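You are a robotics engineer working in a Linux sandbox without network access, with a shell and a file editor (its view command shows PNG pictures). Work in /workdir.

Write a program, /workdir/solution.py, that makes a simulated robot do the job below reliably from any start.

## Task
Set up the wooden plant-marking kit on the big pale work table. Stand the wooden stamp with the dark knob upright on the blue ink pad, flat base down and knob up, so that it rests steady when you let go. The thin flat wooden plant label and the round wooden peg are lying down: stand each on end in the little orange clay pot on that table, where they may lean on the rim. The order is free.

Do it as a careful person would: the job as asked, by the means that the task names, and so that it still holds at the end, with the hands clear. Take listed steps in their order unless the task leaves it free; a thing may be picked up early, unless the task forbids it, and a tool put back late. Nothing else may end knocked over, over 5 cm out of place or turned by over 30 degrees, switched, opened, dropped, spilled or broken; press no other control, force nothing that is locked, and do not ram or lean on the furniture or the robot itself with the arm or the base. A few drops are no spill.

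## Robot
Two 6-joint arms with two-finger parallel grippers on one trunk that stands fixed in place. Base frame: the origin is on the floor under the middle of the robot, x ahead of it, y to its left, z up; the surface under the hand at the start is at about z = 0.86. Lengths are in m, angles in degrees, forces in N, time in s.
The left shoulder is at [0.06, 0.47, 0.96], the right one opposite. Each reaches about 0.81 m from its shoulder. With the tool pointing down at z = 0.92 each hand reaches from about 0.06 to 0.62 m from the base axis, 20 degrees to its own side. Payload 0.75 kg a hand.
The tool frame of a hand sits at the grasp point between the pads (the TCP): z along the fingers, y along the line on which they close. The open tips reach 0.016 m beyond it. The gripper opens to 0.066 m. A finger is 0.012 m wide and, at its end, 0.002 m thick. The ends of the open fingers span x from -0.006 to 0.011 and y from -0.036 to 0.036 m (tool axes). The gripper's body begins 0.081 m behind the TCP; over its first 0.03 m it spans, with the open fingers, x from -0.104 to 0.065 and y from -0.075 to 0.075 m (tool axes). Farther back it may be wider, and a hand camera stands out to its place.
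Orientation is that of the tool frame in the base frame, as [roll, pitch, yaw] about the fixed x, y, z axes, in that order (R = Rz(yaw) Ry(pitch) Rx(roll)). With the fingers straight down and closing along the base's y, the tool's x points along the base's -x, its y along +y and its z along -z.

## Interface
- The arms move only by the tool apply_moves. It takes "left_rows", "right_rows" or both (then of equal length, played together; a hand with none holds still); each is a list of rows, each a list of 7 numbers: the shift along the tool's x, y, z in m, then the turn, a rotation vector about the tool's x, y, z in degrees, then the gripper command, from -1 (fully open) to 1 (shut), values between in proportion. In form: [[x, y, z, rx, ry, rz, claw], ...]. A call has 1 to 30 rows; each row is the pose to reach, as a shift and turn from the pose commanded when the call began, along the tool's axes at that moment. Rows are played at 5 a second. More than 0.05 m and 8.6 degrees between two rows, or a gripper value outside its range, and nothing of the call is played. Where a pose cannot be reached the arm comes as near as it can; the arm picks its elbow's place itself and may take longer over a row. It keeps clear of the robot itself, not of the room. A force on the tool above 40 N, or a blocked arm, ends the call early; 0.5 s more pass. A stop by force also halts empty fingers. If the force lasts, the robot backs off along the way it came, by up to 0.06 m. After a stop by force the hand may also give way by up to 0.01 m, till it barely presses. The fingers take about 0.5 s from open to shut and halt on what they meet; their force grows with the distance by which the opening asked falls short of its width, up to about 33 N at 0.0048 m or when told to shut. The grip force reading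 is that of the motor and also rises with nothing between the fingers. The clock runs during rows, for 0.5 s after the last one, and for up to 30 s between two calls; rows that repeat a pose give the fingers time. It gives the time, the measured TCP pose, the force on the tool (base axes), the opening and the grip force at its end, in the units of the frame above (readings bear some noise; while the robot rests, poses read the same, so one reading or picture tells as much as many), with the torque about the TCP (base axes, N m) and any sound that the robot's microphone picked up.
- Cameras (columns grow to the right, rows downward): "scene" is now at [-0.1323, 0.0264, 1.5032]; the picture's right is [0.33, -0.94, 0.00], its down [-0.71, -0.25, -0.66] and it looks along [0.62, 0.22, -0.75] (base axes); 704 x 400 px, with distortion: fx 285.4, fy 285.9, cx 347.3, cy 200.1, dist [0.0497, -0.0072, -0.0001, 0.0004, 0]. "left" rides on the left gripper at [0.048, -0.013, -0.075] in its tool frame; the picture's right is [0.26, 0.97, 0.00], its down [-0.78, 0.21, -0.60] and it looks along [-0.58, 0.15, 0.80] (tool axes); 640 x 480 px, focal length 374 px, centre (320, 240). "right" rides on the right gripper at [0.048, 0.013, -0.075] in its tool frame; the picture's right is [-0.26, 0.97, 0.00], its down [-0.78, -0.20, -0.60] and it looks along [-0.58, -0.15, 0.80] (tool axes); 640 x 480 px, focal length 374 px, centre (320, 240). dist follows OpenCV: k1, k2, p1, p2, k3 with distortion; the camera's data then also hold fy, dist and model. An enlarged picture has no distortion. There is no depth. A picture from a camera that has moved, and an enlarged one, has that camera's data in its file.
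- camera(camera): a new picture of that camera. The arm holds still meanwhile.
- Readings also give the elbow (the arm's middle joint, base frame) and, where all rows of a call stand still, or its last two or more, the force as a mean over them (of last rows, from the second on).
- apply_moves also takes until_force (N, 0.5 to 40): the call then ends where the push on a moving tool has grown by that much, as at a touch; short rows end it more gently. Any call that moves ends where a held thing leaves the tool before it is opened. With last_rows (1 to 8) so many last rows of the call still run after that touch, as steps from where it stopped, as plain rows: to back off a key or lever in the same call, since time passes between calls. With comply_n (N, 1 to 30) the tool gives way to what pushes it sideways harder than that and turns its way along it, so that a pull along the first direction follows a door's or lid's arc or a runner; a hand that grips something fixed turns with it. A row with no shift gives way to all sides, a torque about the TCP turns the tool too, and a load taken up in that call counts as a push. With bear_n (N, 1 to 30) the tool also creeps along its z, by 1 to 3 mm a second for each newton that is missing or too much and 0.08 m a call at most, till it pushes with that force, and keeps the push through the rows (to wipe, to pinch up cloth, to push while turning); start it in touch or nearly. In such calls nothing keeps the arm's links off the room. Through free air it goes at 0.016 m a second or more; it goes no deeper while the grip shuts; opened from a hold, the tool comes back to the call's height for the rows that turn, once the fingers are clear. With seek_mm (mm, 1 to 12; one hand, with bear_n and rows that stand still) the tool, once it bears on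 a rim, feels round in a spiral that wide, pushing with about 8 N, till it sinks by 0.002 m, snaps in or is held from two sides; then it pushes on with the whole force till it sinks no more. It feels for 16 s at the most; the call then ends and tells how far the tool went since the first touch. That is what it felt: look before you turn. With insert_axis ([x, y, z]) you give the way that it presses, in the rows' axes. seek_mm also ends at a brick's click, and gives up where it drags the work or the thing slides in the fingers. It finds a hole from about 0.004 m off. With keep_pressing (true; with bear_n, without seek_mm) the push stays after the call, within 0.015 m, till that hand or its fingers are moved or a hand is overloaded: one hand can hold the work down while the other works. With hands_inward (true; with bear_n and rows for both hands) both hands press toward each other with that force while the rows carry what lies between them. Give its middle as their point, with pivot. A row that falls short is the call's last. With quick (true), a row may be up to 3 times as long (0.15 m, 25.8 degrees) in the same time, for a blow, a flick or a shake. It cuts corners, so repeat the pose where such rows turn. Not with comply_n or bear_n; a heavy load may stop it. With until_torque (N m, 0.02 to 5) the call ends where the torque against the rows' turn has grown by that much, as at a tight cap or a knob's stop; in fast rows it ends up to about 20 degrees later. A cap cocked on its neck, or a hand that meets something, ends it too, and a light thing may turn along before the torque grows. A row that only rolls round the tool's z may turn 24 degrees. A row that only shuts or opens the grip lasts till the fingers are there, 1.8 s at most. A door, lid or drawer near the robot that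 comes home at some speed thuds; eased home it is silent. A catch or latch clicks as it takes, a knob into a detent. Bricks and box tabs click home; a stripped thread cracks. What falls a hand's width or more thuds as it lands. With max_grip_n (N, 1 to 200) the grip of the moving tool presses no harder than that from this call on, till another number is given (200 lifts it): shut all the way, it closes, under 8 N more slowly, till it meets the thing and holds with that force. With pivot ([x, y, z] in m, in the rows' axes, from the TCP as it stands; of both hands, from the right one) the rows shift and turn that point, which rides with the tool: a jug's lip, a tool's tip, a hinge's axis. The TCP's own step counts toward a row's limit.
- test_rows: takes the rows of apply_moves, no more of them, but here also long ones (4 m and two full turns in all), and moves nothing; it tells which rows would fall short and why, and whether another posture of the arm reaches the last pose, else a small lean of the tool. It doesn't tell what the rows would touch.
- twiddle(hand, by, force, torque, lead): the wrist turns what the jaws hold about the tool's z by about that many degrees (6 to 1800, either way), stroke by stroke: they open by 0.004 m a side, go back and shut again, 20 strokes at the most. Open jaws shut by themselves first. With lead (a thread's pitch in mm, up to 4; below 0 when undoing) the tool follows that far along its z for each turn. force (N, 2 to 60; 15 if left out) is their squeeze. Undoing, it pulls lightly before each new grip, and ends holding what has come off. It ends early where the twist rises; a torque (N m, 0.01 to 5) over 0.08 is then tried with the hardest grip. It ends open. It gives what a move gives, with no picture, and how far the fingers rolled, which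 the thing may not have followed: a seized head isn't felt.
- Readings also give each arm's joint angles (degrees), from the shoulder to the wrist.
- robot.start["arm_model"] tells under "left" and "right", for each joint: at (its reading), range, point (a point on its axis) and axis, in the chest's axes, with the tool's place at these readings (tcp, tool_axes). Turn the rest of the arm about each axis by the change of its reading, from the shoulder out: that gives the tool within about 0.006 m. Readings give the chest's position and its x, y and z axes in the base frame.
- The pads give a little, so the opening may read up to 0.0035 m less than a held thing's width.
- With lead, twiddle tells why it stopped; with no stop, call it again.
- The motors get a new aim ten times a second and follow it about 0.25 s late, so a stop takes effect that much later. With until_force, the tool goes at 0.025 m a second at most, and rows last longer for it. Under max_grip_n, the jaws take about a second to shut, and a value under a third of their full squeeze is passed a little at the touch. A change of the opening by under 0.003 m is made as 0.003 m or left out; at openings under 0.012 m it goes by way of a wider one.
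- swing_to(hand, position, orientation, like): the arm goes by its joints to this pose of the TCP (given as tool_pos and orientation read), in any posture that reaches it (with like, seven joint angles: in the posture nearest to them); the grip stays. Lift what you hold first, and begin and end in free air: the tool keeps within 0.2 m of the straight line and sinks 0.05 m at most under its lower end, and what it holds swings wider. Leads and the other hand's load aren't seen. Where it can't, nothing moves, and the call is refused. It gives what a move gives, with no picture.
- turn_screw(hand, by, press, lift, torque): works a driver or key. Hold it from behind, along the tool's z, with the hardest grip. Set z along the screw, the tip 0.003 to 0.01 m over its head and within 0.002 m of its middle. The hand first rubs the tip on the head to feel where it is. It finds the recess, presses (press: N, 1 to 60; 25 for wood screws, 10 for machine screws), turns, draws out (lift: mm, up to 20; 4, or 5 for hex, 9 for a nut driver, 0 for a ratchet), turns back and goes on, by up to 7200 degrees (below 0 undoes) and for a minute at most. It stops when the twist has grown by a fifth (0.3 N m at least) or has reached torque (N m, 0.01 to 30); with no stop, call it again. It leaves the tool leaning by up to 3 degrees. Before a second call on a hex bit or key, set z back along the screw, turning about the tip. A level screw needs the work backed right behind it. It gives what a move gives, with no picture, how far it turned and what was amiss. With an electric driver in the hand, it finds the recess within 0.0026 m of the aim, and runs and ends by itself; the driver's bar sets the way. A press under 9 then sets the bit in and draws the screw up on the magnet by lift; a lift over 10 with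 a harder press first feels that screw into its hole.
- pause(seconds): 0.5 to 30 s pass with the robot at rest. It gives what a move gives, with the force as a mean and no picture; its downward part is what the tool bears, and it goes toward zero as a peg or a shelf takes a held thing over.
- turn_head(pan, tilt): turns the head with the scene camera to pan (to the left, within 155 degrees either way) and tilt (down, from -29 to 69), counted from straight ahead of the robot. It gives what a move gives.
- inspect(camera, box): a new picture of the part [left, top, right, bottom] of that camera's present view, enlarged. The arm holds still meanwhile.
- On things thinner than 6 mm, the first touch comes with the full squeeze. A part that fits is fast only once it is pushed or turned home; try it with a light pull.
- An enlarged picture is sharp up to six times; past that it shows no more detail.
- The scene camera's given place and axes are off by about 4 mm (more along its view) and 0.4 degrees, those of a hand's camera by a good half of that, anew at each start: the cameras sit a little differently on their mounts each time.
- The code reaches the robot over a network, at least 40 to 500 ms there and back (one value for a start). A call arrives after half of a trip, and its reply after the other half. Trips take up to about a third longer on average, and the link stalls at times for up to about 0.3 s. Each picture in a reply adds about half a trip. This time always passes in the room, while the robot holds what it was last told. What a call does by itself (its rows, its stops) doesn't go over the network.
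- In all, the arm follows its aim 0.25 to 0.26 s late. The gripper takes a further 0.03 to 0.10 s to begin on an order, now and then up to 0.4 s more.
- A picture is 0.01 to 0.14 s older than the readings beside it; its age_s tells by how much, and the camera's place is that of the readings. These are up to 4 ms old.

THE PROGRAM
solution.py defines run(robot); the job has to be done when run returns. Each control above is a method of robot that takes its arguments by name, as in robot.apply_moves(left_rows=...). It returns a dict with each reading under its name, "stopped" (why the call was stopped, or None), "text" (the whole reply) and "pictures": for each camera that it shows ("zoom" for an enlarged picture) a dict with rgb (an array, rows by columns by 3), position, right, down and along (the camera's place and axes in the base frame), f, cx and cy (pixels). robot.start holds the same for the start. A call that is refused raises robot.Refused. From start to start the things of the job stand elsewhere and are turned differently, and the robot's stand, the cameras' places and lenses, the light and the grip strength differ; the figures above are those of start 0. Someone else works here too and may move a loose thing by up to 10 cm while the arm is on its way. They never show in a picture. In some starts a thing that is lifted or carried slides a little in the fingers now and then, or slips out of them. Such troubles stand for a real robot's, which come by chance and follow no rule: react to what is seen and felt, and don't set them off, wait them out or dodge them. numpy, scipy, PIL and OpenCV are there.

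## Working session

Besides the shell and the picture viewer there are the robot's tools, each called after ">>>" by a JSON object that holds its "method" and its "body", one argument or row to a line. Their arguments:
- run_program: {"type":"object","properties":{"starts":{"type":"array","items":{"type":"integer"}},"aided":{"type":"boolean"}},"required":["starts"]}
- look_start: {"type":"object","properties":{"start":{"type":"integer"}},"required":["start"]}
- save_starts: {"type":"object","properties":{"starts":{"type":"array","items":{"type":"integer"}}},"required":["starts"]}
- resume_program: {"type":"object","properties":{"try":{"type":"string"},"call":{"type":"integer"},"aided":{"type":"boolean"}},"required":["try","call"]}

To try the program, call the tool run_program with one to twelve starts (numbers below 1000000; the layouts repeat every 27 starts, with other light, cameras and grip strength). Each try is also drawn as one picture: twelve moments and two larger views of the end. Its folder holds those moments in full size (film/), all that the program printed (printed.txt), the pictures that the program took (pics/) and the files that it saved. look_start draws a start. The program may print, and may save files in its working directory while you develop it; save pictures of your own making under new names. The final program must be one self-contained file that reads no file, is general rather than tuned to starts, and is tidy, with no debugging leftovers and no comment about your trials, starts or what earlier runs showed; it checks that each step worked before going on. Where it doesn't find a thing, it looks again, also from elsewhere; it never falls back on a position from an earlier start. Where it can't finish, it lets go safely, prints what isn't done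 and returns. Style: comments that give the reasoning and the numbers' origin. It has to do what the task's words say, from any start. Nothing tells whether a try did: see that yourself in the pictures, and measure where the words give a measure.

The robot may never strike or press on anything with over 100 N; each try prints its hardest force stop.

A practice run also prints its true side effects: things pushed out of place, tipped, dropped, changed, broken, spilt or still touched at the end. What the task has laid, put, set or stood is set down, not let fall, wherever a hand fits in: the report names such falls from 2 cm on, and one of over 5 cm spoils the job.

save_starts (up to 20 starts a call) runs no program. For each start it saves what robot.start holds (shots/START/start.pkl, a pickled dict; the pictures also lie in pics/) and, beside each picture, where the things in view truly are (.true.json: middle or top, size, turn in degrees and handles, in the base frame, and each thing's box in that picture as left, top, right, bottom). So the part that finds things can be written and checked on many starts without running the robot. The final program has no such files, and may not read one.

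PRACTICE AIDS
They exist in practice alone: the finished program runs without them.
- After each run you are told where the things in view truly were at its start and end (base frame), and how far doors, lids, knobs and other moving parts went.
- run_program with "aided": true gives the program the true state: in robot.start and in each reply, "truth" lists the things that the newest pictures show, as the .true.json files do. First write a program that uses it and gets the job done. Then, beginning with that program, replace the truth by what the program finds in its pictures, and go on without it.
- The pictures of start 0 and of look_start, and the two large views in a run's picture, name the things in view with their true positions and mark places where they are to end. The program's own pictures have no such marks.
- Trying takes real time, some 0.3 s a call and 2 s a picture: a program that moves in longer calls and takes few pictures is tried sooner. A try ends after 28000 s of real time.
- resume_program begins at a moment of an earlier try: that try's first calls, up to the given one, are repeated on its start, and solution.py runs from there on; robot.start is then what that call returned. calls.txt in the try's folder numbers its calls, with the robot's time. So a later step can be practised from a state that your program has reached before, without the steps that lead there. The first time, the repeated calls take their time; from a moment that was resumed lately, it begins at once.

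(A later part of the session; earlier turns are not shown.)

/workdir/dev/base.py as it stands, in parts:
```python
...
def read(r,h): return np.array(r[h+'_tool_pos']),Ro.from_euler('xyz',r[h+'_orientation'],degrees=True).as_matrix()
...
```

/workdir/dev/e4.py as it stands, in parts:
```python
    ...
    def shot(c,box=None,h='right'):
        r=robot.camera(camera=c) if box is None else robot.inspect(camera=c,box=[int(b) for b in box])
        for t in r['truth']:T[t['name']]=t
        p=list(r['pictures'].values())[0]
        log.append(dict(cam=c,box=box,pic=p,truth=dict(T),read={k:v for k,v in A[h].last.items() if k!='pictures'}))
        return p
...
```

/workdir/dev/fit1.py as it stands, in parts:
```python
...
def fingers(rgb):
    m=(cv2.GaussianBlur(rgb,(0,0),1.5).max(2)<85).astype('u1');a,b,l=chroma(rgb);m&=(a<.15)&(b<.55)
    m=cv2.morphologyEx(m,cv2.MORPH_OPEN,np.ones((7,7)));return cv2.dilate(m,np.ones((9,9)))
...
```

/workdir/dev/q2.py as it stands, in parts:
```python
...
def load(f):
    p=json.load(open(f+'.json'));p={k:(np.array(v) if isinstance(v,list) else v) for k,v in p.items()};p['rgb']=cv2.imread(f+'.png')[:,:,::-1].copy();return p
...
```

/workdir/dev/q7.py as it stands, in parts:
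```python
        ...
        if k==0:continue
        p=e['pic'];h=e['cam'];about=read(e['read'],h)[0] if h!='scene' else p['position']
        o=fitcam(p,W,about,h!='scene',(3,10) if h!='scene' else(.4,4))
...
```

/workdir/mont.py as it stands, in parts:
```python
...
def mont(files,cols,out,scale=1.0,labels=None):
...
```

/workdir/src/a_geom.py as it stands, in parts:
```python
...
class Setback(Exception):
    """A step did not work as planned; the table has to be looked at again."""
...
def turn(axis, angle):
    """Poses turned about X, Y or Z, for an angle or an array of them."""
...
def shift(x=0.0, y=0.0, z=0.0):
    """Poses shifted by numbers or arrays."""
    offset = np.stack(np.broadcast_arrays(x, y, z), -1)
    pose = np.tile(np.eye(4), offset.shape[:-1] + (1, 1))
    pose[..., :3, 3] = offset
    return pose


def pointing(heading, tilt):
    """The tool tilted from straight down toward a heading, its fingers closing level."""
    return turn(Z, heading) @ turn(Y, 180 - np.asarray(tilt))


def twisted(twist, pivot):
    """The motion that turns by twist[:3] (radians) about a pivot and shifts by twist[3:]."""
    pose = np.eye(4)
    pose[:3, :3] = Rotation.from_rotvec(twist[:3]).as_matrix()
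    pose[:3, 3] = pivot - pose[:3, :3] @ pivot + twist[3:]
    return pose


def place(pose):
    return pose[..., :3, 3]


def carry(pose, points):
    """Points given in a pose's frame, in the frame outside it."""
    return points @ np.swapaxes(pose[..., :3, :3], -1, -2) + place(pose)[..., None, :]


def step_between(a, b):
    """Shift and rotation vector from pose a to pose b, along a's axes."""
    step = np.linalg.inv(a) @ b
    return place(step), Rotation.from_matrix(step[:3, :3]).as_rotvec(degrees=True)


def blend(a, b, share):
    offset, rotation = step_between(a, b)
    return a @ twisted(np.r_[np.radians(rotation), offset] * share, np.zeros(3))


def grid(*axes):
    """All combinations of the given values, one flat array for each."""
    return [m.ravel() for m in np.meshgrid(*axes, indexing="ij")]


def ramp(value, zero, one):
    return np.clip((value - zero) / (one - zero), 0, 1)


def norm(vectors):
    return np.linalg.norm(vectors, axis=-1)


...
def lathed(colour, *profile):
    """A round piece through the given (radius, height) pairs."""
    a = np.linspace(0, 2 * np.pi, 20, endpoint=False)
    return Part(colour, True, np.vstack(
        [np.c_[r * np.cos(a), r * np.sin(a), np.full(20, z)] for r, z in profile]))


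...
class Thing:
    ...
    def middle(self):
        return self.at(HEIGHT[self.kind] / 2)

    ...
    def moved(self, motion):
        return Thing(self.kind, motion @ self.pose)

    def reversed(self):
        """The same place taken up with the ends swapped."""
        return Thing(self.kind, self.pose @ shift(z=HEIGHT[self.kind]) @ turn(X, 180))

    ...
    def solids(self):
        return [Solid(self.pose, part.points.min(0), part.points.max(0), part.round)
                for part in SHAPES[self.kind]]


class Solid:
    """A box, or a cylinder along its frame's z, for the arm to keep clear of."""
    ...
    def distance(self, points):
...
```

```bash
cd /workdir && cat > src/b_arm.py <<'E'

# --------------------------------------------------------------------------------- one arm

# Link lengths from robot.start["arm_model"]; the six moving joints from the shoulder out.
ELBOW_AHEAD, UPPER_ARM, FOREARM, HAND = 0.06, 0.3, 0.3, 0.2
# Joint ranges in use: inside the true ones by what calibration may add, and off the straight
# elbow and the straight wrist, where a small step of the tool swings the joints wide.
JOINT_LOW = np.array([-60, -70, 26, -160, 20, -162])
JOINT_HIGH = np.array([170, 66, 145, 160, 119, 162])
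OPEN = 0.066
TIP = np.array([0.0025, 0, 0.016])  # middle of the fingertips' edge in the tool frame
TIP_HALF_WIDTH = 0.005

# Balls (x, y, z, radius; mm, tool frame) that cover the hand as the head camera shows it.
FINGER_BALLS = np.array([(2.5, 1, 10, 6), (1, 3, -3, 11), (7, 6, -20, 11), (-7, 6, -20, 11),
                         (13, 9, -40, 13), (-13, 9, -40, 13), (11, 12, -62, 16),
                         (-11, 12, -62, 16)]) / 1000
BODY_BALLS = np.array([(4, y, -89, 27) for y in (-55, -20, 20, 55)]  # rail
                      + [(53, -11, -83, 18), (53, 11, -83, 18)]  # camera, on either hand
                      + [(-12, 0, -118, 36), (-58, 0, -117, 30), (-88, 0, -117, 35)]  # motor, mount
                      + [(0, 0, -160, 38), (0, 0, -200, 42)]) / 1000  # wrist
FOREARM_BALLS = np.array([(0, 0, z, 0.04) for z in np.linspace(0, 0.25, 6)])


def link_frames(sign, joints):
    """Poses of the forearm and of the tool; sign is -1 for the left arm, 1 for the right."""
    q = np.moveaxis(joints, -1, 0)
    forearm = (shift(0.06, -0.47 * sign, 0.96) @ turn(Z, sign * q[0]) @ turn(Y, q[1])
               @ shift(ELBOW_AHEAD, 0, UPPER_ARM) @ turn(Y, q[2]))
    tool = (forearm @ turn(Z, sign * q[3]) @ shift(z=FOREARM) @ turn(Y, q[4])
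            @ turn(Z, sign * q[5]) @ shift(z=HAND))
    return forearm, tool


def solve_joints(sign, pose):
    """Elbow-up joints for tool poses. Out of reach, the elbow comes out straight."""
    x, y, z = np.moveaxis(place(pose) - HAND * pose[..., :3, Z] - [0.06, -0.47 * sign, 0.96], -1, 0)
    heading, out = np.degrees(np.arctan2(y, x)), np.hypot(x, y)
    span, upper = np.hypot(out, z), np.hypot(ELBOW_AHEAD, UPPER_ARM)

    def corner(beside, opposite):
        cosine = (beside ** 2 + span ** 2 - opposite ** 2) / (2 * beside * span)
        return np.degrees(np.arccos(np.clip(cosine, -1, 1)))

    slope = np.degrees(np.arctan2(out, z))
    shoulder = slope - corner(upper, FOREARM) - np.degrees(np.arctan2(ELBOW_AHEAD, UPPER_ARM))
    forearm = slope + corner(FOREARM, upper)
    m = turn(Y, -forearm) @ turn(Z, -heading) @ pose
    return np.stack([sign * heading, shoulder, forearm - shoulder,
                     sign * np.degrees(np.arctan2(m[..., 1, 2], m[..., 0, 2])),
                     np.degrees(np.arccos(np.clip(m[..., 2, 2], -1, 1))),
                     sign * np.degrees(np.arctan2(m[..., 2, 1], -m[..., 2, 0]))], -1)


class Arm:
    """An arm that knows how wrong its readings are and how far its soft joints trail."""

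    def __init__(self, robot, side):
        self.robot, self.side = robot, side
        self.sign = -1 if side == "left" else 1
        # The error is told as six joint offsets and a shift of the shoulder, with their
        # covariance: the hand is off by up to 7 degrees, mostly in the wrist's two rolls...
        self.error = np.zeros(9)
        self.doubt = np.diag(np.array([0.7, 1.1, 1.0, 3.3, 1.7, 2.7, 0.007, 0.007, 0.007]) ** 2)
        # ...yet in a usual working posture by only some millimetres at the fingertips...
        tips = self.sensitivity(np.array([40.0, 15, 65, 0, 100, 0]))[3:]
        self.learn(tips, np.zeros(3), np.eye(3) * 0.004 ** 2)
        # ...to which the head camera's own error adds (4 mm and 0.4 degrees at 0.8 m).
        self.doubt[6:, 6:] += np.diag([0.008, 0.007, 0.003]) ** 2
        self.calibrated = False
        # How far each joint's command has to lead it, going down (row 0) and up (row 1).
        # These are a little under what joint friction takes; every free move refines them.
        self.lead = np.array([[-0.1, -1.1, -0.7, -0.2, -0.3, -0.3], [0.1, 0.5, 0.3, 0.2, 0.3, 0.3]])
        self.rising = np.zeros(6, int)
        self.claw = -1.0
        self.held = None  # the thing in the fingers, in the tool frame
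        self.note(robot.start)
        self.aim = self.read_pose

    def note(self, reply):
        self.read_pose = shift(*reply[f"{self.side}_tool_pos"])
        self.read_pose[:3, :3] = Rotation.from_euler(
            "xyz", reply[f"{self.side}_orientation"], degrees=True).as_matrix()
        self.opening = reply[f"{self.side}_opening"]

    # Where the arm truly is.

    @property
    def joints(self):
        return solve_joints(self.sign, self.read_pose) + self.error[:6]

    @property
    def pose(self):
        return self.pose_at(self.joints)

    def pose_at(self, joints):
        return shift(*self.error[6:]) @ link_frames(self.sign, joints)[1]

    def joints_for(self, pose):
        return solve_joints(self.sign, shift(*-self.error[6:]) @ pose)

    def sensitivity(self, joints):
        """The tool's twist about the TCP for a unit of each of the nine errors."""
        small = 0.01
        pose, nudged = self.pose_at(joints), self.pose_at(joints + small * np.eye(6))
        spin = Rotation.from_matrix(nudged[:, :3, :3] @ pose[:3, :3].T).as_rotvec()
        return np.c_[np.c_[spin, place(nudged) - place(pose)].T / small, np.eye(6)[:, 3:]]

    def learn(self, rows, surprise, noise):
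        """Kalman step: rows @ error was measured that much beyond what was believed."""
        gain = self.doubt @ rows.T @ np.linalg.inv(rows @ self.doubt @ rows.T + noise)
        self.error = self.error + gain @ surprise
        self.doubt = self.doubt - gain @ rows @ self.doubt

    def balls(self, joints, opening, held=None):
        """Centres and radii of the balls round the arm: first the body's, then the fingers',
        then those of a held thing."""
        finger = FINGER_BALLS + [0, opening / 2, 0, 0]
        hand = [BODY_BALLS, finger, finger * [1, -1, 1, 1]] + ([cover(held)] if held else [])
        hand = np.vstack(hand)
        forearm, tool = link_frames(self.sign, joints)
        centres = [carry(forearm, FOREARM_BALLS[:, :3]), carry(tool, hand[:, :3])]
        return np.concatenate(centres, -2) + self.error[6:], np.r_[FOREARM_BALLS[:, 3], hand[:, 3]]

    # Moving.

    def play(self, aims, **options):
        """Command a chain of tool poses, cut into rows and calls that the robot accepts."""
        chain = [self.aim]
        for aim in aims:
            offset, rotation = step_between(chain[-1], aim)
            count = int(max(norm(offset) / 0.045, norm(rotation) / 8)) + 1
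            chain += [blend(chain[-1], aim, (k + 1) / count) for k in range(count)]
        for first in range(1, len(chain), 22):  # 22 rows stay under half a turn
            rows = [[*map(float, np.r_[step_between(self.aim, aim)]), self.claw]
                    for aim in chain[first:first + 22]]
            reply = self.robot.apply_moves(**{f"{self.side}_rows": rows}, **options)
            self.aim = chain[first:first + 22][-1]
            self.note(reply)
            offset, rotation = step_between(self.aim, self.read_pose)
            # After a stop or a row that fell short, the robot counts from where the tool is.
            if reply["stopped"] or norm(offset) > 0.04 or norm(rotation) > 10:
                self.aim = self.read_pose
                raise Setback(f"the {self.side} arm was stopped: {reply['stopped']}")

    def follow(self, path, free=True):
        """Go through a path of true joints, leading each joint by its friction."""
        began, reached, aims = self.joints, self.joints, []
        for joints in path:
            moving = np.abs(joints - reached) > 0.08  # less is lost in the readings' rounding
            self.rising = np.where(moving, joints > reached, self.rising)
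            reached = np.where(moving, joints, reached)
            command = joints - self.error[:6] + self.lead[self.rising, range(6)]
            aims.append(link_frames(self.sign, command)[1])
        # The error drifts with posture: by about this much over a swing of 60 degrees.
        drift = np.array([0.1, 0.1, 0.1, 0.25, 0.25, 0.25, 0.0015, 0.0015, 0.0015])
        self.doubt = self.doubt + np.diag(drift ** 2) * np.abs(path[-1] - began).max() / 60
        self.play(aims)
        if free:
            self.lead[self.rising, range(6)] += np.clip(path[-1] - self.joints, -1, 1)
            self.lead = np.clip(self.lead, -3, 3)

    def line(self, pose, pace=0.012, free=True):
        """A straight move at so many metres a row."""
        here = self.pose
        offset, rotation = step_between(here, pose)
        count = int(max(norm(offset) / pace, norm(rotation) / 4)) + 1
        poses = [blend(here, pose, (k + 1) / count) for k in range(count)]
        self.follow(self.joints_for(np.array(poses)), free)

    def settle(self, pose, within=0.0015):
        """A straight move, repeated while the soft joints leave the tool short of the pose."""
        for _ in range(4):
            offset, rotation = step_between(self.pose, pose)
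            if norm(offset) < within and norm(rotation) < 1:
                break
            self.line(pose)

    def lower(self, depth):
        """Go down in small steps and tell whether something stopped the hand on the way.

        Friction drowns light forces, so touch is told from the hand staying behind: it gives
        about 2.3 N a millimetre, so 3.5 mm is a gentle 8 N, which is then taken off again.
        """
        start = self.pose
        for down in np.linspace(0, depth, int(depth / 0.003) + 2)[1:]:
            wanted = shift(z=-down) @ start
            self.follow([self.joints_for(wanted)], free=False)
            behind = place(self.pose)[Z] - place(wanted)[Z]
            if behind > 0.0035:
                self.follow([self.joints_for(shift(z=behind - 0.0005) @ wanted)], free=False)
                return True
        return False

    def grip(self, opening):
        self.claw = float(np.clip(1 - 2 * opening / OPEN, -1, 1))
        self.play([self.aim] * 3)


def cover(thing):
    """Balls (x, y, z, radius) that cover a stick or the stamp."""
    if thing.kind == "stamp":
        balls = [(x, 0, 0.013, 0.015) for x in (-0.015, 0, 0.015)]
        balls += [(0, 0, 0.036, 0.008), (0, 0, KNOB + 0.002, 0.015)]
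    elif thing.kind == "label":
        balls = [(0, y, z, 0.004) for y in (-0.006, 0.006) for z in np.linspace(0.003, 0.117, 10)]
    else:
        balls = [(0, 0, z, 0.007) for z in np.linspace(0.006, 0.094, 9)]
    balls = np.array(balls)
    return np.c_[carry(thing.pose, balls[:, :3]), balls[:, 3]]

E
cat > src/c_plan.py <<'E'

# -------------------------------------------------------------------------------- planning

BODY_COUNT = len(FOREARM_BALLS) + len(BODY_BALLS)
HOVER = 0.045  # over a grasp, and back from a thing that was let go
CARRY_IN = {"stamp": 0.025, "peg": 0.085, "label": 0.085}  # clears the pad's edge, the pot's rim
APPROACH = {"stamp": OPEN, "peg": 0.04, "label": 0.044}  # leaves 13 mm or more on each side
RELEASE = {"stamp": 0.056, "peg": 0.03, "label": 0.034}
# The robot's own plate and the turrets that its arms stand on.
ROBOT_SOLIDS = [Solid(shift(), (-0.3, -0.65, 0.7), (0.17, 0.65, 0.885))] + [
    Solid(shift(0.06, y), (-0.075, -0.075, 0.8), (0.075, 0.075, 1.02), True) for y in (-0.47, 0.47)]

Plan = namedtuple("Plan", "cost arm grasp")


def gaps(solids, centres, radii):
    """Each ball's distance from the nearest solid."""
    return np.min([solid.distance(centres) for solid in solids], 0) - radii


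def clearance(arm, joints, solids, opening, held=None, at_work=False):
    """The arm's least distance from the solids and the table, which fingers at work may touch."""
    centres, radii = arm.balls(joints, opening, held)
    over_table = centres[..., Z] - radii - TABLE
    if at_work:
        over_table = over_table[..., :BODY_COUNT]
    return np.minimum(gaps(solids + ROBOT_SOLIDS, centres, radii).min(-1), over_table.min(-1))


def crowding(gap):
    """A cost that starts at a gap of 25 mm and is steep under the hand's 5 mm of doubt."""
    return 3 * ramp(gap, 0.025, 0) ** 2 + 400 * np.maximum(0.005 - gap, 0)


def strain(joints):
    """A cost for joints near the ends of their ranges, and infinite beyond."""
    room = np.minimum(joints - JOINT_LOW, JOINT_HIGH - joints)
    cost = (ramp(room, np.array([10, 10, 20, 40, 20, 25]), 0) ** 2).sum(-1)
    # With the wrist bent right back, the mount on a rolled hand would meet the forearm.
    folded = (joints[..., 4] > 100) & (np.abs(joints[..., 5]) > 120)
    return np.where((room.min(-1) < 0) | folded, np.inf, cost)


def rate(arm, stations, solids, base_cost):
    """Cost of passing straight through stations, each a pair of tool poses and an opening."""
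    joints = np.array([arm.joints_for(poses) for poses, _ in stations])
    cost = base_cost + strain(joints).max(0)
    cost[np.abs(np.diff(joints, axis=0)).max((0, -1), initial=0) > 45] = np.inf  # wrist flips
    # The room is tried only for the likeliest, as it takes most of the time.
    worth = cost < min(np.partition(cost.ravel(), min(2500, cost.size - 1))[:2501].max(), 1e3) + 1e-9
    gap = np.min([clearance(arm, q[worth], solids, opening, at_work=True)
                  for q, (_, opening) in zip(joints, stations)], 0, initial=1)
    cost[worth] += crowding(gap)
    cost[~worth] = np.inf
    return cost


def grasps(thing):
    """Tool poses that take the thing, and what speaks against each."""
    if thing.kind == "stamp" and thing.lean < 45:
        heading, tilt = grid(np.arange(0, 360, 15), np.arange(0, 71, 10))
        poses = shift(*thing.at(KNOB)) @ pointing(heading, tilt) @ shift(-TIP[X], 0, -0.003)
        return poses, 0.3 * (tilt / 70) ** 2
    # What lies is taken from above, with the fingertips on the table and slanted toward its
    # foot: the more they slant, the less the hand has to tilt to stand it up.
    slant, roll = grid([-10, 0, 10, 20, 28, 35, 42], [0, 180])
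    poses, costs = [], []
    for way, doubt in ((thing, 0), (thing.reversed(), 0.8))[:1 if thing.kind == "stamp" else 2]:
        # Near the top end, yet behind the peg's ball, which would swivel between the fingers.
        height = {"stamp": KNOB - 0.003, "label": 0.105, "peg": 0.088 if doubt else 0.074}
        x, y, _ = way.at(height[thing.kind])
        heading = np.degrees(np.arctan2(-way.pose[Y, Z], -way.pose[X, Z]))
        lift = TIP_HALF_WIDTH * np.abs(np.sin(np.radians(slant)))
        # pointing() has the tool's x backward, so half a turn brings the camera to the foot.
        poses.append(shift(x, y, TABLE + lift) @ pointing(heading, slant) @ turn(Z, 180 - roll)
                     @ shift(*-TIP))
        costs.append(doubt + 0.6 * ramp(np.abs(slant), 15, 42) ** 2 + roll / 180)
    return np.concatenate(poses), np.concatenate(costs)


def in_hand(thing, grasp):
    """The thing in the tool frame once the fingers have centred it, held end up."""
    held = thing.moved(np.linalg.inv(grasp))
    if thing.kind != "stamp" and norm(held.at(0)) < norm(held.at(HEIGHT[thing.kind])):
        held = held.reversed()
    return held


def goals(kind, base, solids):
    """Poses in which the thing may be let go on or in its base, and what speaks against each."""
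    if kind == "stamp":
        # The middle of the felt is best; off it only to keep clear of something overhead.
        spin, x, y = grid(np.arange(0, 360, 15), [-0.01, 0, 0.01], [-0.01, 0, 0.01])
        poses = base.pose @ shift(x, y, HEIGHT["pad"]) @ turn(Z, spin)
        sole = carry(shift(x, y) @ turn(Z, spin), SHAPES["stamp"][0].points)
        spare = (SHAPES["pad"][1].points.max(0) - np.abs(sole))[..., :2].min((1, 2))
        cost = 60 * np.hypot(x, y) + 1.5 * ramp(spare, 0.008, 0) + 500 * np.maximum(-spare, 0)
    else:
        # A slight lean sends the stick to a chosen side of the rim and leaves the other free.
        side, lean, spin = grid(np.arange(0, 360, 30), [5, 12, 20], np.arange(0, 360, 15))
        foot = np.interp(lean, [5, 20], [0.006, -0.003])
        poses = (base.pose @ turn(Z, side) @ shift(foot, 0, POT_FLOOR + 0.002) @ turn(Y, lean)
                 @ turn(Z, spin))
        cost = 0.8 * ramp(lean, 5, 20) ** 2
    balls = cover(Thing(kind, np.eye(4)))
    gap = np.min([gaps(solids, carry(shift(z=up) @ poses, balls[:, :3]), balls[:, 3]).min(-1)
                  for up in np.linspace(0, CARRY_IN[kind], 4)], 0)
    return poses, cost + crowding(gap)


def rate_goals(arm, kind, tools, solids, base_cost):
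    """Cost of bringing the tool down to these poses, letting go and drawing back."""
    stations = [(shift(z=CARRY_IN[kind]) @ tools, WIDTH[kind]),
                (shift(z=CARRY_IN[kind] / 2) @ tools, WIDTH[kind]),
                (tools, RELEASE[kind]), (tools @ shift(z=-HOVER), RELEASE[kind])]
    return rate(arm, stations, solids, base_cost)


def plan_transfer(arm, thing, base, solids):
    """The best grasp for this arm, given that it must also set the thing on or in its base."""
    kind, all_solids = thing.kind, solids + base.solids()
    poses, cost = grasps(thing)
    cost = rate(arm, [(shift(z=HOVER) @ poses, APPROACH[kind]), (poses, APPROACH[kind])],
                all_solids, cost)
    ends, end_cost = goals(kind, base, solids)
    tools = ends @ np.array([np.linalg.inv(in_hand(thing, pose).pose) for pose in poses])[:, None]
    swing = np.abs(arm.joints_for(tools) - arm.joints_for(poses)[:, None]).max(-1)
    cost = rate_goals(arm, kind, tools, all_solids, cost[:, None] + end_cost + swing / 200)
    return Plan(cost.min(), arm, poses[cost.min(1).argmin()])


def plan_goal(arm, base, solids):
    """The best tool pose for letting go of the held thing, as it now sits in the fingers."""
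    ends, cost = goals(arm.held.kind, base, solids)
    tools = ends @ np.linalg.inv(arm.held.pose)
    swing = np.abs(arm.joints_for(tools) - arm.joints).max(-1)
    cost = rate_goals(arm, arm.held.kind, tools, solids + base.solids(), cost + swing / 100)
    return cost.min(), tools[cost.argmin()]


def joint_line(arm, a, b):
    """Joints from a to b in steps of one row: 3 cm or 5 degrees of the tool at most."""
    poses = arm.pose_at(np.linspace(a, b, 9))
    turns = Rotation.from_matrix(np.swapaxes(poses[:-1, :3, :3], 1, 2) @ poses[1:, :3, :3])
    rows = 8 * max(norm(np.diff(place(poses), axis=0)).max() / 0.03,
                   np.degrees(turns.magnitude()).max() / 5, np.abs(b - a).max() / 80)
    return np.linspace(a, b, int(rows) + 2)[1:]


def plan_route(arm, goal, solids):
    """A joint path to the goal that keeps clear of everything: the shortest chain through
    random postures, whose links are tested only as they come up."""
    start, rng = arm.joints, np.random.default_rng(0)

    def gap(joints):
        return clearance(arm, joints, solids, max(arm.opening, 0.02), arm.held)

    # Postures between the two ends, some scattered and some just raised or drawn back.
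    between = start + (goal - start) * np.clip(rng.uniform(-0.2, 1.2, (500, 1)), 0, 1)
    between += rng.normal(size=(500, 6)) * [6, 6, 6, 20, 15, 20] * (rng.random((500, 1)) > 0.5)
    nodes = arm.joints_for(shift(*rng.uniform([-0.1, -0.04, 0], [0.02, 0.04, 0.14], (500, 3)).T)
                           @ arm.pose_at(between))
    nodes = nodes[np.isfinite(strain(nodes))]
    start_gap, goal_gap = gap(np.array([start, goal]))
    for margin in (0.025, 0.012, 0.004):
        stops = np.vstack([start, goal, nodes[gap(nodes) > margin][:100]])
        length = norm((stops[:, None] - stops) * [1, 1, 1, 0.4, 0.5, 0.3]) + 3
        for _ in range(250):
            total, before = dijkstra(length, indices=0, return_predecessors=True)
            if np.isinf(total[1]):
                break
            path, b = [], 1
            while b:
                a = before[b]
                fine = np.linspace(stops[a], stops[b], 30)
                tips = place(arm.pose_at(fine))
                # An end may itself be tight; the margin then grows with the distance from it.
                need = np.min([np.full(30, margin),
                               start_gap - 0.002 + norm(tips - place(arm.pose_at(start))) / 5,
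                               goal_gap - 0.002 + norm(tips - place(arm.pose_at(goal))) / 5], 0)
                if (gap(fine) < need).any():
                    length[a, b] = length[b, a] = np.inf
                    break
                path, b = [joint_line(arm, stops[a], stops[b])] + path, a
            else:
                return np.vstack(path)
    raise Setback(f"the {arm.side} arm finds no clear way")

E
cat > dev/tp.py <<'E'
import sys,json,glob,pickle,time
src=''.join(open(f'src/{f}.py').read() for f in('a_geom','b_arm','c_plan'));exec(src)
np.set_printoptions(precision=2,suppress=True,linewidth=200)
NAMES={'rubber stamp':'stamp','ink pad':'pad','dolly peg':'peg','seedling pot':'pot','plant label':'label'}
def true_thing(t):
    k=NAMES[t['name']];x,y,z=t['centre']
    if k in('peg','label'):return Thing(k,shift(x,y,z)@turn(Z,t['yaw']+(90 if k=='label' else 0))@turn(Y,90)@shift(z=-HEIGHT[k]/2))
    return Thing(k,shift(x,y,TABLE)@turn(Z,t['yaw']))
def mills(gx,gy):
    return [Solid(shift(),(gx-.032,gy-.2,.8),(1.2,gy+.7,1.45)),Solid(shift(),(gx-.06,-1.5,.8),(1.2,gy-.2,1.45))]+[
      Solid(shift(gx,gy+dy,z)@turn(Y,90),(-.014,-.014,-.116),(.014,.014,0),True) for dy,z in((0,.965),(.4,.925))]
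class R_:pass
def layout(s):
    T={}
    for ss in(s,s+27):
      for f in glob.glob(f'shots/{ss}/pics/*.true.json'):
        for t in json.load(open(f))['things']:T[t['name']]=t
    g=T['coffee mill crank']['pivot'] if 'coffee mill crank' in T else np.array(T['grain mill crank']['pivot'])-[0,.4,0]
    r=R_();r.start=pickle.load(open(f'shots/{s}/start.pkl','rb'))
    return {NAMES[n]:true_thing(T[n]) for n in NAMES},mills(g[0]+.022,g[1]),r
if __name__=='__main__':
  for s in map(int,sys.argv[1:]) if sys.argv[1:] else range(27):
    W,fix,r=layout(s);A=[Arm(r,h) for h in('left','right')];o=[];t0=time.time()
    for k in('stamp','peg','label'):
        sol=fix+[x for n in W if n not in(k,GOAL[k]) for x in W[n].solids()]
        P=min((plan_transfer(a,W[k],W[GOAL[k]],sol) for a in A),key=lambda p:p.cost);a=P.arm
        if not np.isfinite(P.cost):o.append(k+' NONE');continue
        a.held=in_hand(W[k],P.grasp);a.read_pose=shift(z=HOVER)@P.grasp;a.opening=WIDTH[k]
        c,tool=plan_goal(a,W[GOAL[k]],sol)
        try:n=len(plan_route(a,a.joints_for(shift(z=CARRY_IN[k])@tool),sol+W[GOAL[k]].solids()))
        except Setback:n=-1
        tl=lambda T:np.degrees(np.arccos(-T[2,2]))
        rev=k!='stamp' and a.held.moved(P.grasp).pose[:3,2]@W[k].pose[:3,2]<0
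        W[k]=a.held.moved(tool)
        o.append('%s %s%s c%.1f t%2.0f>%2.0f ln%2.0f n%2d'%(k[:3],a.side[0],'R' if rev else ' ',P.cost,tl(P.grasp),tl(tool),W[k].lean,n)+(' x%+d'%np.sign(a.held.at(0)[0]) if k!='stamp' else ''));a.held=None
    print(s,' | '.join(o),'%.0fs'%(time.time()-t0))
E
python3 dev/tp.py 0 13 14 21 22
```

```text
0 sta l  c0.4 t30>30 ln 0 n14 | peg rR c1.3 t20>67 ln 5 n24 x+1 | lab l  c5.2 t 0>94 ln 5 n30 x+1 2s
13 sta l  c0.4 t30>30 ln 0 n12 | peg rR c1.3 t20>65 ln 5 n29 x+1 | lab rR c4.2 t 0>95 ln 5 n21 x+1 1s
14 sta l  c0.3 t10>10 ln 0 n13 | peg r  c1.7 t35>50 ln 5 n25 x+1 | lab r  c4.2 t28>67 ln 5 n27 x+1 1s
21 sta l  c0.2 t 0> 0 ln 0 n 6 | peg lR c3.1 t28>67 ln 5 n30 x-1 | lab l  c8.1 t28>60 ln 5 n33 x+1 1s
22 sta l  c10.9 t60>60 ln 0 n30 | peg rR c1.3 t20>65 ln 5 n20 x+1 | lab rR c4.6 t10>85 ln 5 n33 x+1 1s
```

```bash
cd /workdir && wc -l src/*.py dev/tp.py && python3 dev/tp.py
```

```text
  177 src/a_geom.py
  211 src/b_arm.py
  188 src/c_plan.py
   36 dev/tp.py
  612 total
0 sta l  c0.4 t30>30 ln 0 n14 | peg rR c1.3 t20>67 ln 5 n24 x+1 | lab l  c5.2 t 0>94 ln 5 n30 x+1 2s
1 sta l  c0.3 t20>20 ln 0 n11 | peg r  c1.4 t28>57 ln 5 n22 x+1 | lab rR c4.3 t 0>95 ln 5 n31 x+1 2s
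2 sta l  c0.1 t10>10 ln 0 n 5 | peg lR c1.4 t10>76 ln 5 n26 x+1 | lab lR c4.3 t10>85 ln 5 n23 x+1 1s
3 sta l  c0.2 t10>10 ln 0 n 5 | peg lR c1.2 t20>65 ln 5 n19 x+1 | lab l  c8.0 t20>75 ln 5 n25 x+1 1s
4 sta l  c0.4 t40>40 ln 0 n16 | peg rR c1.3 t20>65 ln 5 n27 x+1 | lab l  c4.6 t35>50 ln 5 n34 x+1 1s
5 sta l  c0.2 t20>20 ln 0 n14 | peg lR c1.3 t20>65 ln 5 n31 x+1 | lab l  c3.8 t10>85 ln 5 n24 x+1 1s
6 sta l  c0.5 t40>40 ln 0 n17 | peg rR c1.3 t20>67 ln 5 n22 x+1 | lab l  c4.6 t28>67 ln 5 n34 x-1 1s
7 sta l  c0.2 t 0> 0 ln 0 n 8 | peg r  c1.5 t20>65 ln 5 n21 x+1 | lab r  c3.7 t 0>95 ln 5 n28 x+1 1s
8 sta l  c0.3 t30>30 ln 0 n11 | peg l  c1.5 t20>65 ln 5 n23 x+1 | lab l  c4.1 t35>50 ln 5 n20 x+1 1s
9 sta l  c0.2 t10>10 ln 0 n 8 | peg rR c1.9 t10>75 ln 5 n27 x+1 | lab rR c4.9 t 0>95 ln 5 n29 x+1 1s
10 sta l  c0.2 t20>20 ln 0 n 7 | peg rR c1.4 t20>67 ln 5 n25 x+1 | lab r  c4.1 t10>85 ln 5 n27 x+1 1s
11 sta l  c0.1 t10>10 ln 0 n 9 | peg rR c2.1 t10>76 ln 5 n24 x+1 | lab r  c4.5 t10>84 ln 5 n25 x+1 1s
12 sta l  c0.2 t10>10 ln 0 n12 | peg lR c1.3 t20>66 ln 5 n23 x+1 | lab lR c5.2 t20>74 ln 5 n24 x+1 1s
13 sta l  c0.4 t30>30 ln 0 n12 | peg rR c1.3 t20>65 ln 5 n29 x+1 | lab rR c4.2 t 0>95 ln 5 n21 x+1 1s
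14 sta l  c0.3 t10>10 ln 0 n13 | peg r  c1.7 t35>50 ln 5 n25 x+1 | lab r  c4.2 t28>67 ln 5 n27 x+1 1s
15 sta l  c0.5 t20>20 ln 0 n12 | peg lR c1.2 t20>65 ln 5 n19 x+1 | lab l  c3.7 t10>85 ln 5 n31 x+1 1s
16 sta l  c0.2 t 0> 0 ln 0 n 6 | peg rR c2.0 t20>74 ln 5 n25 x+1 | lab r  c7.6 t28>59 ln 5 n34 x+1 1s
17 sta l  c1.6 t20>20 ln 0 n13 | peg r  c1.5 t20>65 ln 5 n26 x+1 | lab rR c5.1 t20>75 ln 5 n44 x+1 1s
18 sta l  c0.4 t10>10 ln 0 n10 | peg lR c1.2 t20>65 ln 5 n27 x+1 | lab l  c4.3 t20>74 ln 5 n26 x+1 1s
19 sta l  c0.4 t10>10 ln 0 n15 | peg rR c2.0 t20>65 ln 5 n30 x+1 | lab l  c3.6 t20>75 ln 5 n28 x+1 1s
20 sta r  c0.1 t30>30 ln 0 n 6 | peg r  c1.4 t20>65 ln 5 n26 x+1 | lab r  c3.8 t20>75 ln 5 n26 x+1 1s
21 sta l  c0.2 t 0> 0 ln 0 n 6 | peg lR c3.1 t28>67 ln 5 n30 x-1 | lab l  c8.1 t28>60 ln 5 n33 x+1 1s
22 sta l  c10.9 t60>60 ln 0 n30 | peg rR c1.3 t20>65 ln 5 n20 x+1 | lab rR c4.6 t10>85 ln 5 n33 x+1 1s
23 sta l  c0.3 t20>20 ln 0 n 8 | peg rR c1.6 t20>65 ln 5 n30 x+1 | lab r  c3.9 t20>75 ln 5 n28 x+1 2s
24 sta l  c0.2 t30>30 ln 0 n15 | peg rR c1.3 t20>65 ln 5 n24 x+1 | lab l  c4.0 t20>75 ln 5 n41 x+1 2s
25 sta l  c0.2 t10>10 ln 0 n10 | peg r  c1.6 t28>57 ln 5 n29 x+1 | lab l  c3.6 t10>85 ln 5 n28 x+1 2s
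26 sta l  c0.3 t30>30 ln 0 n11 | peg rR c2.1 t 0>94 ln 5 n26 x+1 | lab l  c3.7 t20>75 ln 5 n26 x+1 1s
```

```bash
cd /workdir && sed -i 's/foot = np.interp(lean, \[5, 20\], \[0.006, -0.003\])/foot = np.interp(lean, [5, 20], [0.009, -0.003])/' src/c_plan.py && cat > src/d_see.py <<'E'

# ---------------------------------------------------------------------------------- seeing

# The stretch of table that the arms can reach, as (x, y) corners, and a map's cell on it.
AREA_LOW, AREA_HIGH, CELL = np.array([0.17, -0.62]), np.array([0.80, 0.68]), 0.002
AREA_X, AREA_Y = np.meshgrid(*(np.arange(a, b, CELL) for a, b in zip(AREA_LOW, AREA_HIGH)),
                             indexing="ij")
FOUND = 0.45  # least contrast of a thing against its surroundings; a clear view gives 0.7 to 1

Match = namedtuple("Match", "contrast seen offset")


def area_points(height):
    return np.stack([AREA_X, AREA_Y, np.full_like(AREA_X, TABLE + height)], -1)


def disc(radius):
    return cv2.getStructuringElement(cv2.MORPH_ELLIPSE, (2 * int(radius) + 1,) * 2)


def fill_hull(mask, pixels, value=1):
    hull = cv2.convexHull(np.clip(pixels, -3000, 3000).astype(np.float32))
    cv2.fillConvexPoly(mask, np.round(hull * 8).astype(np.int32), value, shift=3)


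def is_in(stick, pot):
    """Whether the stick's lower end is inside the pot."""
    low = min(stick.at(0), stick.at(HEIGHT[stick.kind]), key=lambda end: end[Z])
    return norm((low - pot.at(0))[:2]) < POT_MOUTH_RADIUS and low[Z] < TABLE + HEIGHT["pot"]


class Picture:
    """A picture with its camera, sorted into the colours of the kit."""

    def __init__(self, shot, correction=np.eye(4)):
        camera = shift(*shot["position"])
        camera[:3, :3] = np.column_stack([shot["right"], shot["down"], shot["along"]])
        self.camera = correction @ camera
        self.focal = np.array([shot["f"], shot.get("fy", shot["f"])])
        self.centre = np.array([shot["cx"], shot["cy"]]) - 0.5
        self.bend = (0, 0) if shot.get("dist") is None else shot["dist"][:2]
        self.size = np.array(shot["rgb"].shape[1::-1])
        self.sort_colours(shot["rgb"])

    def sort_colours(self, rgb):
        """Colours are log ratios to green, less those of the table top: that takes out the
        light, the camera's cast and the shadows. Each ramp runs from about the table's value
        to the thing's own, so that its outline lies near one half."""
        red, light, blue = np.moveaxis(np.log(cv2.GaussianBlur(np.float32(rgb), (0, 0), 1) + 4), -1, 0)
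        red, blue = red - light, blue - light
        pixels = self.project(area_points(0)[:-50:2, ::2])
        u, v = np.int32(pixels[self.shows(pixels)]).T
        if len(u) < 100:
            u, v = grid(np.arange(0, self.size[0], 8), np.arange(0, self.size[1], 8))
        table = np.abs(light[v, u] - np.percentile(light[v, u], 80)) < 0.3
        unclipped = table & (rgb[v, u, 0] <= max(248, np.percentile(rgb[v, u, 0][table], 5)))
        red = red - np.median(red[v, u][unclipped])
        blue = blue - np.median(blue[v, u][table])
        self.light = light = light - np.median(light[v, u][table])
        self.colours = {
            "blue": ramp(blue, 0.05, 0.55),
            "clay": ramp(red, 0.1, 0.42) * ramp(blue, 0.12, 0.02),
            "wood": ramp(red - blue, 0.06, 0.28) * ramp(red, 0.42, 0.28) * ramp(light, -1.3, -0.9),
            "pale": ramp(blue, -0.02, -0.09) * ramp(red, 0.32, 0.18),
            "knob": (ramp(light, -0.35, -0.75) * ramp(red, 0.0, 0.1) * ramp(red, 0.55, 0.4)
                     * ramp(blue, -0.22, -0.12) * ramp(blue, 0.35, 0.2)),
            "green": ramp(red, -0.15, -0.33) * ramp(blue, 0.4, 0.25) * ramp(light, -0.3, -0.6),
            "red": ramp(red, 0.2, 0.45) * ramp(blue, -0.05, 0.08),
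        }
        # The arms are dark grey: nothing can be said of what lies behind them.
        grey = (np.abs(red + 0.08) < 0.15) & (blue < 0.4) & ((light < -1) | (blue > 0.12) & (light < -0.3))
        self.free = 1 - cv2.dilate(cv2.morphologyEx(np.uint8(grey), cv2.MORPH_OPEN, disc(3)), disc(4))
        self.free[[0, -1]] = self.free[:, [0, -1]] = 0

    def project(self, points):
        local = (points - place(self.camera)) @ self.camera[:3, :3]
        flat = local[..., :2] / np.maximum(local[..., 2:], 0.01)
        square = np.minimum((flat ** 2).sum(-1, keepdims=True), 3)
        bent = flat * (1 + self.bend[0] * square + self.bend[1] * square ** 2)
        return np.where(local[..., 2:] > 0.01, bent * self.focal + self.centre, -1e4)

    def shows(self, pixels):
        return ((pixels > 0) & (pixels < self.size - 1)).all(-1)

    def depth(self, point):
        return (point - place(self.camera)) @ self.camera[:3, Z]

    def scale(self, point):
        """Pixels to a metre at that point."""
        return self.focal[0] / max(self.depth(point), 0.03)

    def along_ray(self, point, height):
        """The point at that height over the table which is seen at the same pixel."""
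        eye = place(self.camera)
        return eye + (point - eye) * (TABLE + height - eye[Z]) / (point[Z] - eye[Z])

    def rates(self, points, pivot):
        """How the pixels of points move with each part of a twist about the pivot."""
        small = 1e-5
        moved = carry(np.array([twisted(small * unit, pivot) for unit in np.eye(6)]), points)
        return np.moveaxis(self.project(moved) - self.project(points), 0, -1) / small

    def visible(self, thing, others):
        """The pixels in which this thing would not be hidden by an arm or by the others."""
        hidden = np.zeros_like(self.free)
        for other in others:
            holds_it = other.kind == "pot" and thing.kind in GOAL and is_in(thing, other)
            nearer = norm(other.middle - place(self.camera)) < norm(thing.middle - place(self.camera))
            if other.kind == thing.kind or not (holds_it or nearer) or self.depth(other.middle) < 0.05:
                continue
            if other.kind == "pad" and thing.kind != "pot":
                continue  # too flat to hide anything, and the stamp may stand on it
            mask = np.zeros_like(hidden)
            for part in other.parts():
                fill_hull(mask, self.project(part.points))
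            if holds_it:
                mouth = lathed("", (POT_MOUTH_RADIUS, HEIGHT["pot"])).points
                fill_hull(mask, self.project(carry(other.pose, mouth)), 0)
            hidden |= mask
        return np.float32(self.free & ~cv2.dilate(hidden, disc(2)))

    def match(self, thing, visible, reach=0):
        """How much more the thing's outline holds of its colours than a ring round it does,
        at the best offset within so many pixels, and what share of it is in view there."""
        parts = sorted(thing.parts(), key=lambda part: -self.depth(part.points.mean(0)))
        outlines = [self.project(part.points) for part in parts]
        ring = int(np.clip(0.005 * self.scale(thing.middle), 3, 12))
        low = np.floor(np.vstack(outlines).min(0)) - ring - 1
        size = np.int32(np.ceil(np.vstack(outlines).max(0)) + ring + 2 - low)
        if size.max() > 900 or (low + size < 0).any() or (low > self.size).any():
            return Match(0, 0, np.zeros(2))
        colours = sorted({part.colour for part in parts})
        stencil = np.zeros(size[::-1], np.uint8)
        for part, outline in zip(parts, outlines):
            fill_hull(stencil, outline - low, 1 + colours.index(part.colour))

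        def window(image):
            return cv2.getRectSubPix(image, tuple(size + 2 * reach), tuple(low + (size - 1) / 2))

        def total(image, mask):
            if reach:
                return cv2.matchTemplate(image, np.float32(mask), cv2.TM_CCORR)
            return image[mask].sum().reshape(1, 1)

        def mean(image, mask):  # the 8 pixels keep a mere sliver from counting
            return total(image * free, mask) / (total(free, mask) + 8)

        free, maps = window(visible), [window(self.colours[colour]) for colour in colours]
        body = stencil > 0
        inside = np.mean([mean(image, stencil == k + 1) for k, image in enumerate(maps)], 0)
        around = mean(np.max(maps, 0), (cv2.dilate(np.uint8(body), disc(ring)) > 0) & ~body)
        seen = total(free, body) / max(body.sum(), 1)
        contrast = (inside - around) * ramp(seen, 0.05, 0.3)
        v, u = np.unravel_index(contrast.argmax(), contrast.shape)
        return Match(contrast[v, u], seen[reach, reach], np.array([u, v]) - reach)

    def edges(self, thing, visible, reach):
        """Points on the thing's outline, their outward normals in the picture, and how far
        along those the outline is really found."""
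        parts = thing.parts()
        pixels = [self.project(part.points) for part in parts]
        hulls = [cv2.convexHull(np.float32(p), returnPoints=False)[:, 0] for p in pixels]
        sides = [np.roll(p[hull], -1, 0) - p[hull] for p, hull in zip(pixels, hulls)]
        outward = [side[:, ::-1] * [1, -1] / (norm(side)[:, None] + 1e-9) for side in sides]
        points, normals = [], []
        for k, part in enumerate(parts):
            run = np.r_[0, np.cumsum(norm(sides[k]))]
            stops = np.arange(2, min(run[-1], 3000), 4)
            corners = part.points[np.r_[hulls[k], hulls[k][0]]]
            found = np.column_stack([np.interp(stops, run, c) for c in corners.T])
            keep = self.shows(self.project(found))
            for j in set(range(len(parts))) - {k}:  # where parts overlap there is no outline
                beyond = ((self.project(found)[:, None] - pixels[j][hulls[j]]) * outward[j]).sum(-1)
                keep &= beyond.max(1, initial=-1) > 1
            points.append(found[keep])
            normals.append(outward[k][np.searchsorted(run, stops) - 1][keep])
        points, normals = np.vstack(points), np.vstack(normals)
        steps = np.arange(-reach, reach + 0.1, 0.5)
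        probes = (self.project(points)[:, None] + steps[:, None] * normals[:, None]).T[::-1]
        colour = np.max([map_coordinates(self.colours[c], probes, order=1)
                         for c in {part.colour for part in parts}], 0)
        # The outline is where the best unbroken stretch of the thing's colour ends.
        sums = np.cumsum(colour - 0.5, 0)
        end = (sums - np.minimum.accumulate(sums)).argmax(0)
        good = (end > 0) & (end < len(steps) - 1) & map_coordinates(visible, probes, order=0).all(0)
        return points[good], normals[good], steps[end[good]] + 0.25

    def align(self, things, others, pivot, doubt, twist, reach, play=0.0):
        """The twist of the things about the pivot that lays their outlines on the picture.

        doubt is its covariance beforehand and play how far each thing may be off by itself.
        Returns the twist, and the information and the pull that the picture gives for it.
        """
        masks = [self.visible(thing, others) for thing in things]
        for reach in np.geomspace(max(reach, 4), 4, 6):
            information, pull = np.zeros((6, 6)), np.zeros(6)
            for thing, mask in zip(things, masks):
                thing = thing.moved(twisted(twist, pivot))
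                points, normals, miss = self.edges(thing, mask, round(reach))
                rows = np.einsum("ni,nij->nj", normals, self.rates(points, pivot))
                # Neighbouring points err together, so each counts as good to 2.5 pixels only.
                weight = 1 / (1 + (3 * miss / reach) ** 2) / 2.5 ** 2
                # Blur makes an outline grow or shrink; that and the play are solved out.
                slack = np.c_[np.ones(len(miss)), normals * play * self.scale(thing.middle)]
                both = np.c_[slack, rows, miss + rows @ twist]
                sums = both.T @ (both * weight[:, None])
                sums = sums[3:, 3:] - sums[3:, :3] @ np.linalg.solve(sums[:3, :3] + np.eye(3), sums[:3, 3:])
                information, pull = information + sums[:6, :6], pull + sums[:6, 6]
            twist = doubt @ np.linalg.solve(np.eye(6) + information @ doubt, pull)
        return twist, information, pull

    def refine(self, thing, others, reach, doubt=None, pivot=None):
        """The thing where this picture shows it within reach, and how well it matches there.
        Unless a covariance tells otherwise, it may only have slid and turned on the table."""
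        if doubt is None:
            doubt, pivot = np.diag([0, 0, 0.15, 0.02, 0.02, 0]) ** 2, thing.middle
        visible, scale = self.visible(thing, others), self.scale(thing.middle)
        match = self.match(thing, visible, int(min(reach * scale, 100)))
        if match.contrast < FOUND / 2:
            return thing, match
        rows = self.rates(thing.middle[None], pivot)[0]
        twist = doubt @ rows.T @ np.linalg.solve(rows @ doubt @ rows.T + np.eye(2), match.offset)
        twist = self.align([thing], others, pivot, doubt, twist, 0.007 * scale)[0]
        thing = thing.moved(twisted(twist, pivot))
        return thing, self.match(thing, visible)

    def best(self, guesses, others):
        """The guess that matches best, and its match."""
        visible = self.visible(guesses[0], others)
        return max(((guess, self.match(guess, visible)) for guess in guesses),
                   key=lambda pair: pair[1].contrast)

    def from_above(self, colour, height):
        """A colour as a map of the table, true to scale for what is at that height."""
        pixels = np.float32(self.project(area_points(height)))
        return cv2.remap(self.colours[colour] * self.free, pixels, None, cv2.INTER_LINEAR)

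    def spots(self, colour, height, length, width, limit):
        """Up to three places before x = limit, as point and heading, where a patch of this
        colour and size stands out. With no width the patch is a disc."""
        view = self.from_above(colour, height)
        x, y = np.meshgrid(*[np.arange(-36, 37) * CELL] * 2, indexing="ij")
        headings = np.arange(0, 180, 7.5) if width else [0]
        answers = []
        for heading in headings:
            c, s = np.cos(np.radians(heading)), np.sin(np.radians(heading))
            out = np.maximum(np.abs(c * x + s * y) - length / 2, np.abs(c * y - s * x) - width / 2)
            out = out if width else np.hypot(x, y) - length / 2
            body, ring = out < 0, (out > 0.002) & (out < 0.009)
            answers.append(cv2.filter2D(view, -1, body / body.sum() - ring / ring.sum()))
        answer = np.max(answers, 0) * (AREA_X < limit)
        for _ in range(3):
            i, j = np.unravel_index(answer.argmax(), answer.shape)
            if answer[i, j] < 0.15:
                return
            yield area_points(height)[i, j], headings[np.argmax([a[i, j] for a in answers])]
            answer[np.hypot(AREA_X - AREA_X[i, j], AREA_Y - AREA_Y[i, j]) < length / 2] = 0

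    def search(self, kind, others, limit):
        """The likeliest place of a thing on the table, and its match; None if there is none."""
        colour, height, length, width = {
            "pad": ("blue", 0.013, 0.085, 0.056), "pot": ("clay", 0.068, 0.074, 0),
            "stamp": ("knob", 0.062, 0.028, 0), "peg": ("wood", 0.007, 0.1, 0.014),
            "label": ("pale", 0.003, 0.12, 0.018)}[kind]
        finds = []
        for point, heading in self.spots(colour, height, length, width, limit):
            if kind == "stamp":
                guesses = self.stamp_guesses(point, others)
            elif kind in GOAL:
                guesses = [Thing(kind, shift(*point) @ turn(Z, heading) @ turn(Y, 90) @ shift(z=-length / 2))]
            else:
                guesses = [Thing(kind, shift(*point[:2], TABLE) @ turn(Z, heading))]
            thing, match = self.refine(self.best(guesses, others)[0], others, 0.005)
            # Peg and label are alike in colour; one place can hold only one of them.
            taken = any(norm(o.middle - thing.middle) < 0.025 for o in others if o.kind != "pad")
            if match.contrast > FOUND and not taken:
                finds.append((thing, match))
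        return max(finds, key=lambda find: find[1].contrast * np.sqrt(find[1].seen), default=None)

    def stamp_guesses(self, knob, others):
        """Every way the stamp may stand or lie with its knob on the ray through this point."""
        guesses = []
        on_pad = any(o.kind == "pad" and norm((o.middle - knob)[:2]) < 0.08 for o in others)
        for floor in [0, HEIGHT["pad"]][:1 + on_pad]:
            foot = shift(*self.along_ray(knob, floor + 0.06)) @ shift(z=-0.06)
            guesses += list(foot @ turn(Z, np.arange(0, 180, 15)))
            # Fallen, it rests on the knob and on a long or a short side of its base.
            lying = shift(*self.along_ray(knob, floor + 0.0138)) @ turn(Z, np.arange(0, 360, 15))
            for side in (turn(Y, 86) @ turn(Z, 90), turn(Y, 106)):
                guesses += list(lying @ side @ shift(z=-0.06))
        return [Thing("stamp", pose) for pose in guesses]

E
cat > dev/ts.py <<'E'
import sys,json,glob,pickle,time
sys.path.insert(0,'.');from mont import mont
src=''.join(open(f'src/{f}.py').read() for f in('a_geom','b_arm','c_plan','d_see'));exec(src)
np.set_printoptions(precision=2,suppress=True,linewidth=200)
exec(open('dev/tp.py').read().split('\n',3)[3].split('if __name__')[0])
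def drawn(shot,P,things):
    im=np.ascontiguousarray(shot['rgb'][:,:,::-1])
    for t in things:
        for p in t.parts():
            uv=P.project(p.points)
            if np.abs(uv).max()<3000:cv2.polylines(im,[np.int32(cv2.convexHull(np.float32(uv))*8)],True,(0,255,0),1,cv2.LINE_AA,3)
    return im
def cmap(P):
    c=P.colours;col=dict(blue=(255,0,0),clay=(0,0,255),wood=(0,140,0),pale=(90,90,90),knob=(255,0,255),green=(120,120,0),red=(0,0,120))
    im=sum(c[k][...,None]*np.array(v) for k,v in col.items());im[P.free==0]=im[P.free==0]*.3+(0,60,80)
    return np.uint8(np.clip(im,0,255))
def head(t):
    a=t.pose[:3,2] if t.kind in('peg','label') else t.pose[:3,0];return np.degrees(np.arctan2(a[1],a[0]))
if __name__=='__main__':
  ims=[]
  for s in [0,17,23,9]:
    log=pickle.load(open(f'runs/005_start{s}/log.pkl','rb'));W={NAMES[n]:true_thing(t) for n,t in log[-1]['truth'].items() if n in NAMES}
    t0=time.time();PP=[Picture(log[k]['pic']) for k in(1,2)];F={};o=[]
    for k in('pad','pot','stamp','peg','label'):
        f=[x for x in(P.search(k,list(F.values()),.66) for P in PP) if x]
        if not f:o.append(k+' none');continue
        t,m=max(f,key=lambda f:f[1].contrast*f[1].seen**.5);F[k]=t
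        o.append('%s %s %.0f c%.2f'%(k,((t.middle-W[k].middle)*1000).round(1)[:2],(head(t)-head(W[k])+90)%180-90,m.contrast))
    print(s,' | '.join(o),'%.1fs'%(time.time()-t0))
    if s in(0,23):
        ims+=[drawn(log[1]['pic'],PP[0],F.values()),cmap(PP[0]),cmap(PP[1])]
        ims+=[np.ascontiguousarray(log[5]['pic']['rgb'][:400,:,::-1]),cmap(Picture(log[5]['pic']))[:400],cmap(Picture(log[10]['pic']))[:400]]
  mont(ims,3,'v/a.png',.8)
E
python3 dev/ts.py
```

```text
0 pad [17.2  7.6] 0 c0.85 | pot [13.7  5.8] -80 c0.79 | stamp [9.5 5.8] -1 c0.52 | peg [12.4  4.7] 1 c0.88 | label [11.   4.4] 0 c0.91 1.6s
17 pad [4.3 5.5] 0 c0.82 | pot [2.2 4.9] -88 c0.78 | stamp [-0.3  4.3] -1 c0.66 | peg [3.  6.3] 0 c0.83 | label [0.7 4.7] 0 c0.90 1.4s
23 pad [  8.3 -13.9] -0 c0.82 | pot [  4.3 -12.6] -15 c0.78 | stamp [  2.6 -11.6] 2 c0.66 | peg [  2.8 -11.7] -1 c0.87 | label [  3.7 -11.6] -1 c0.91 1.4s
9 pad [3.2 4.5] -0 c0.82 | pot [ 1.  -1.7] -8 c0.82 | stamp [-1.1  0.2] 0 c0.70 | peg [-2.4 -0.1] -0 c0.87 | label [-1.6 -0.6] -0 c0.92 1.4s
```

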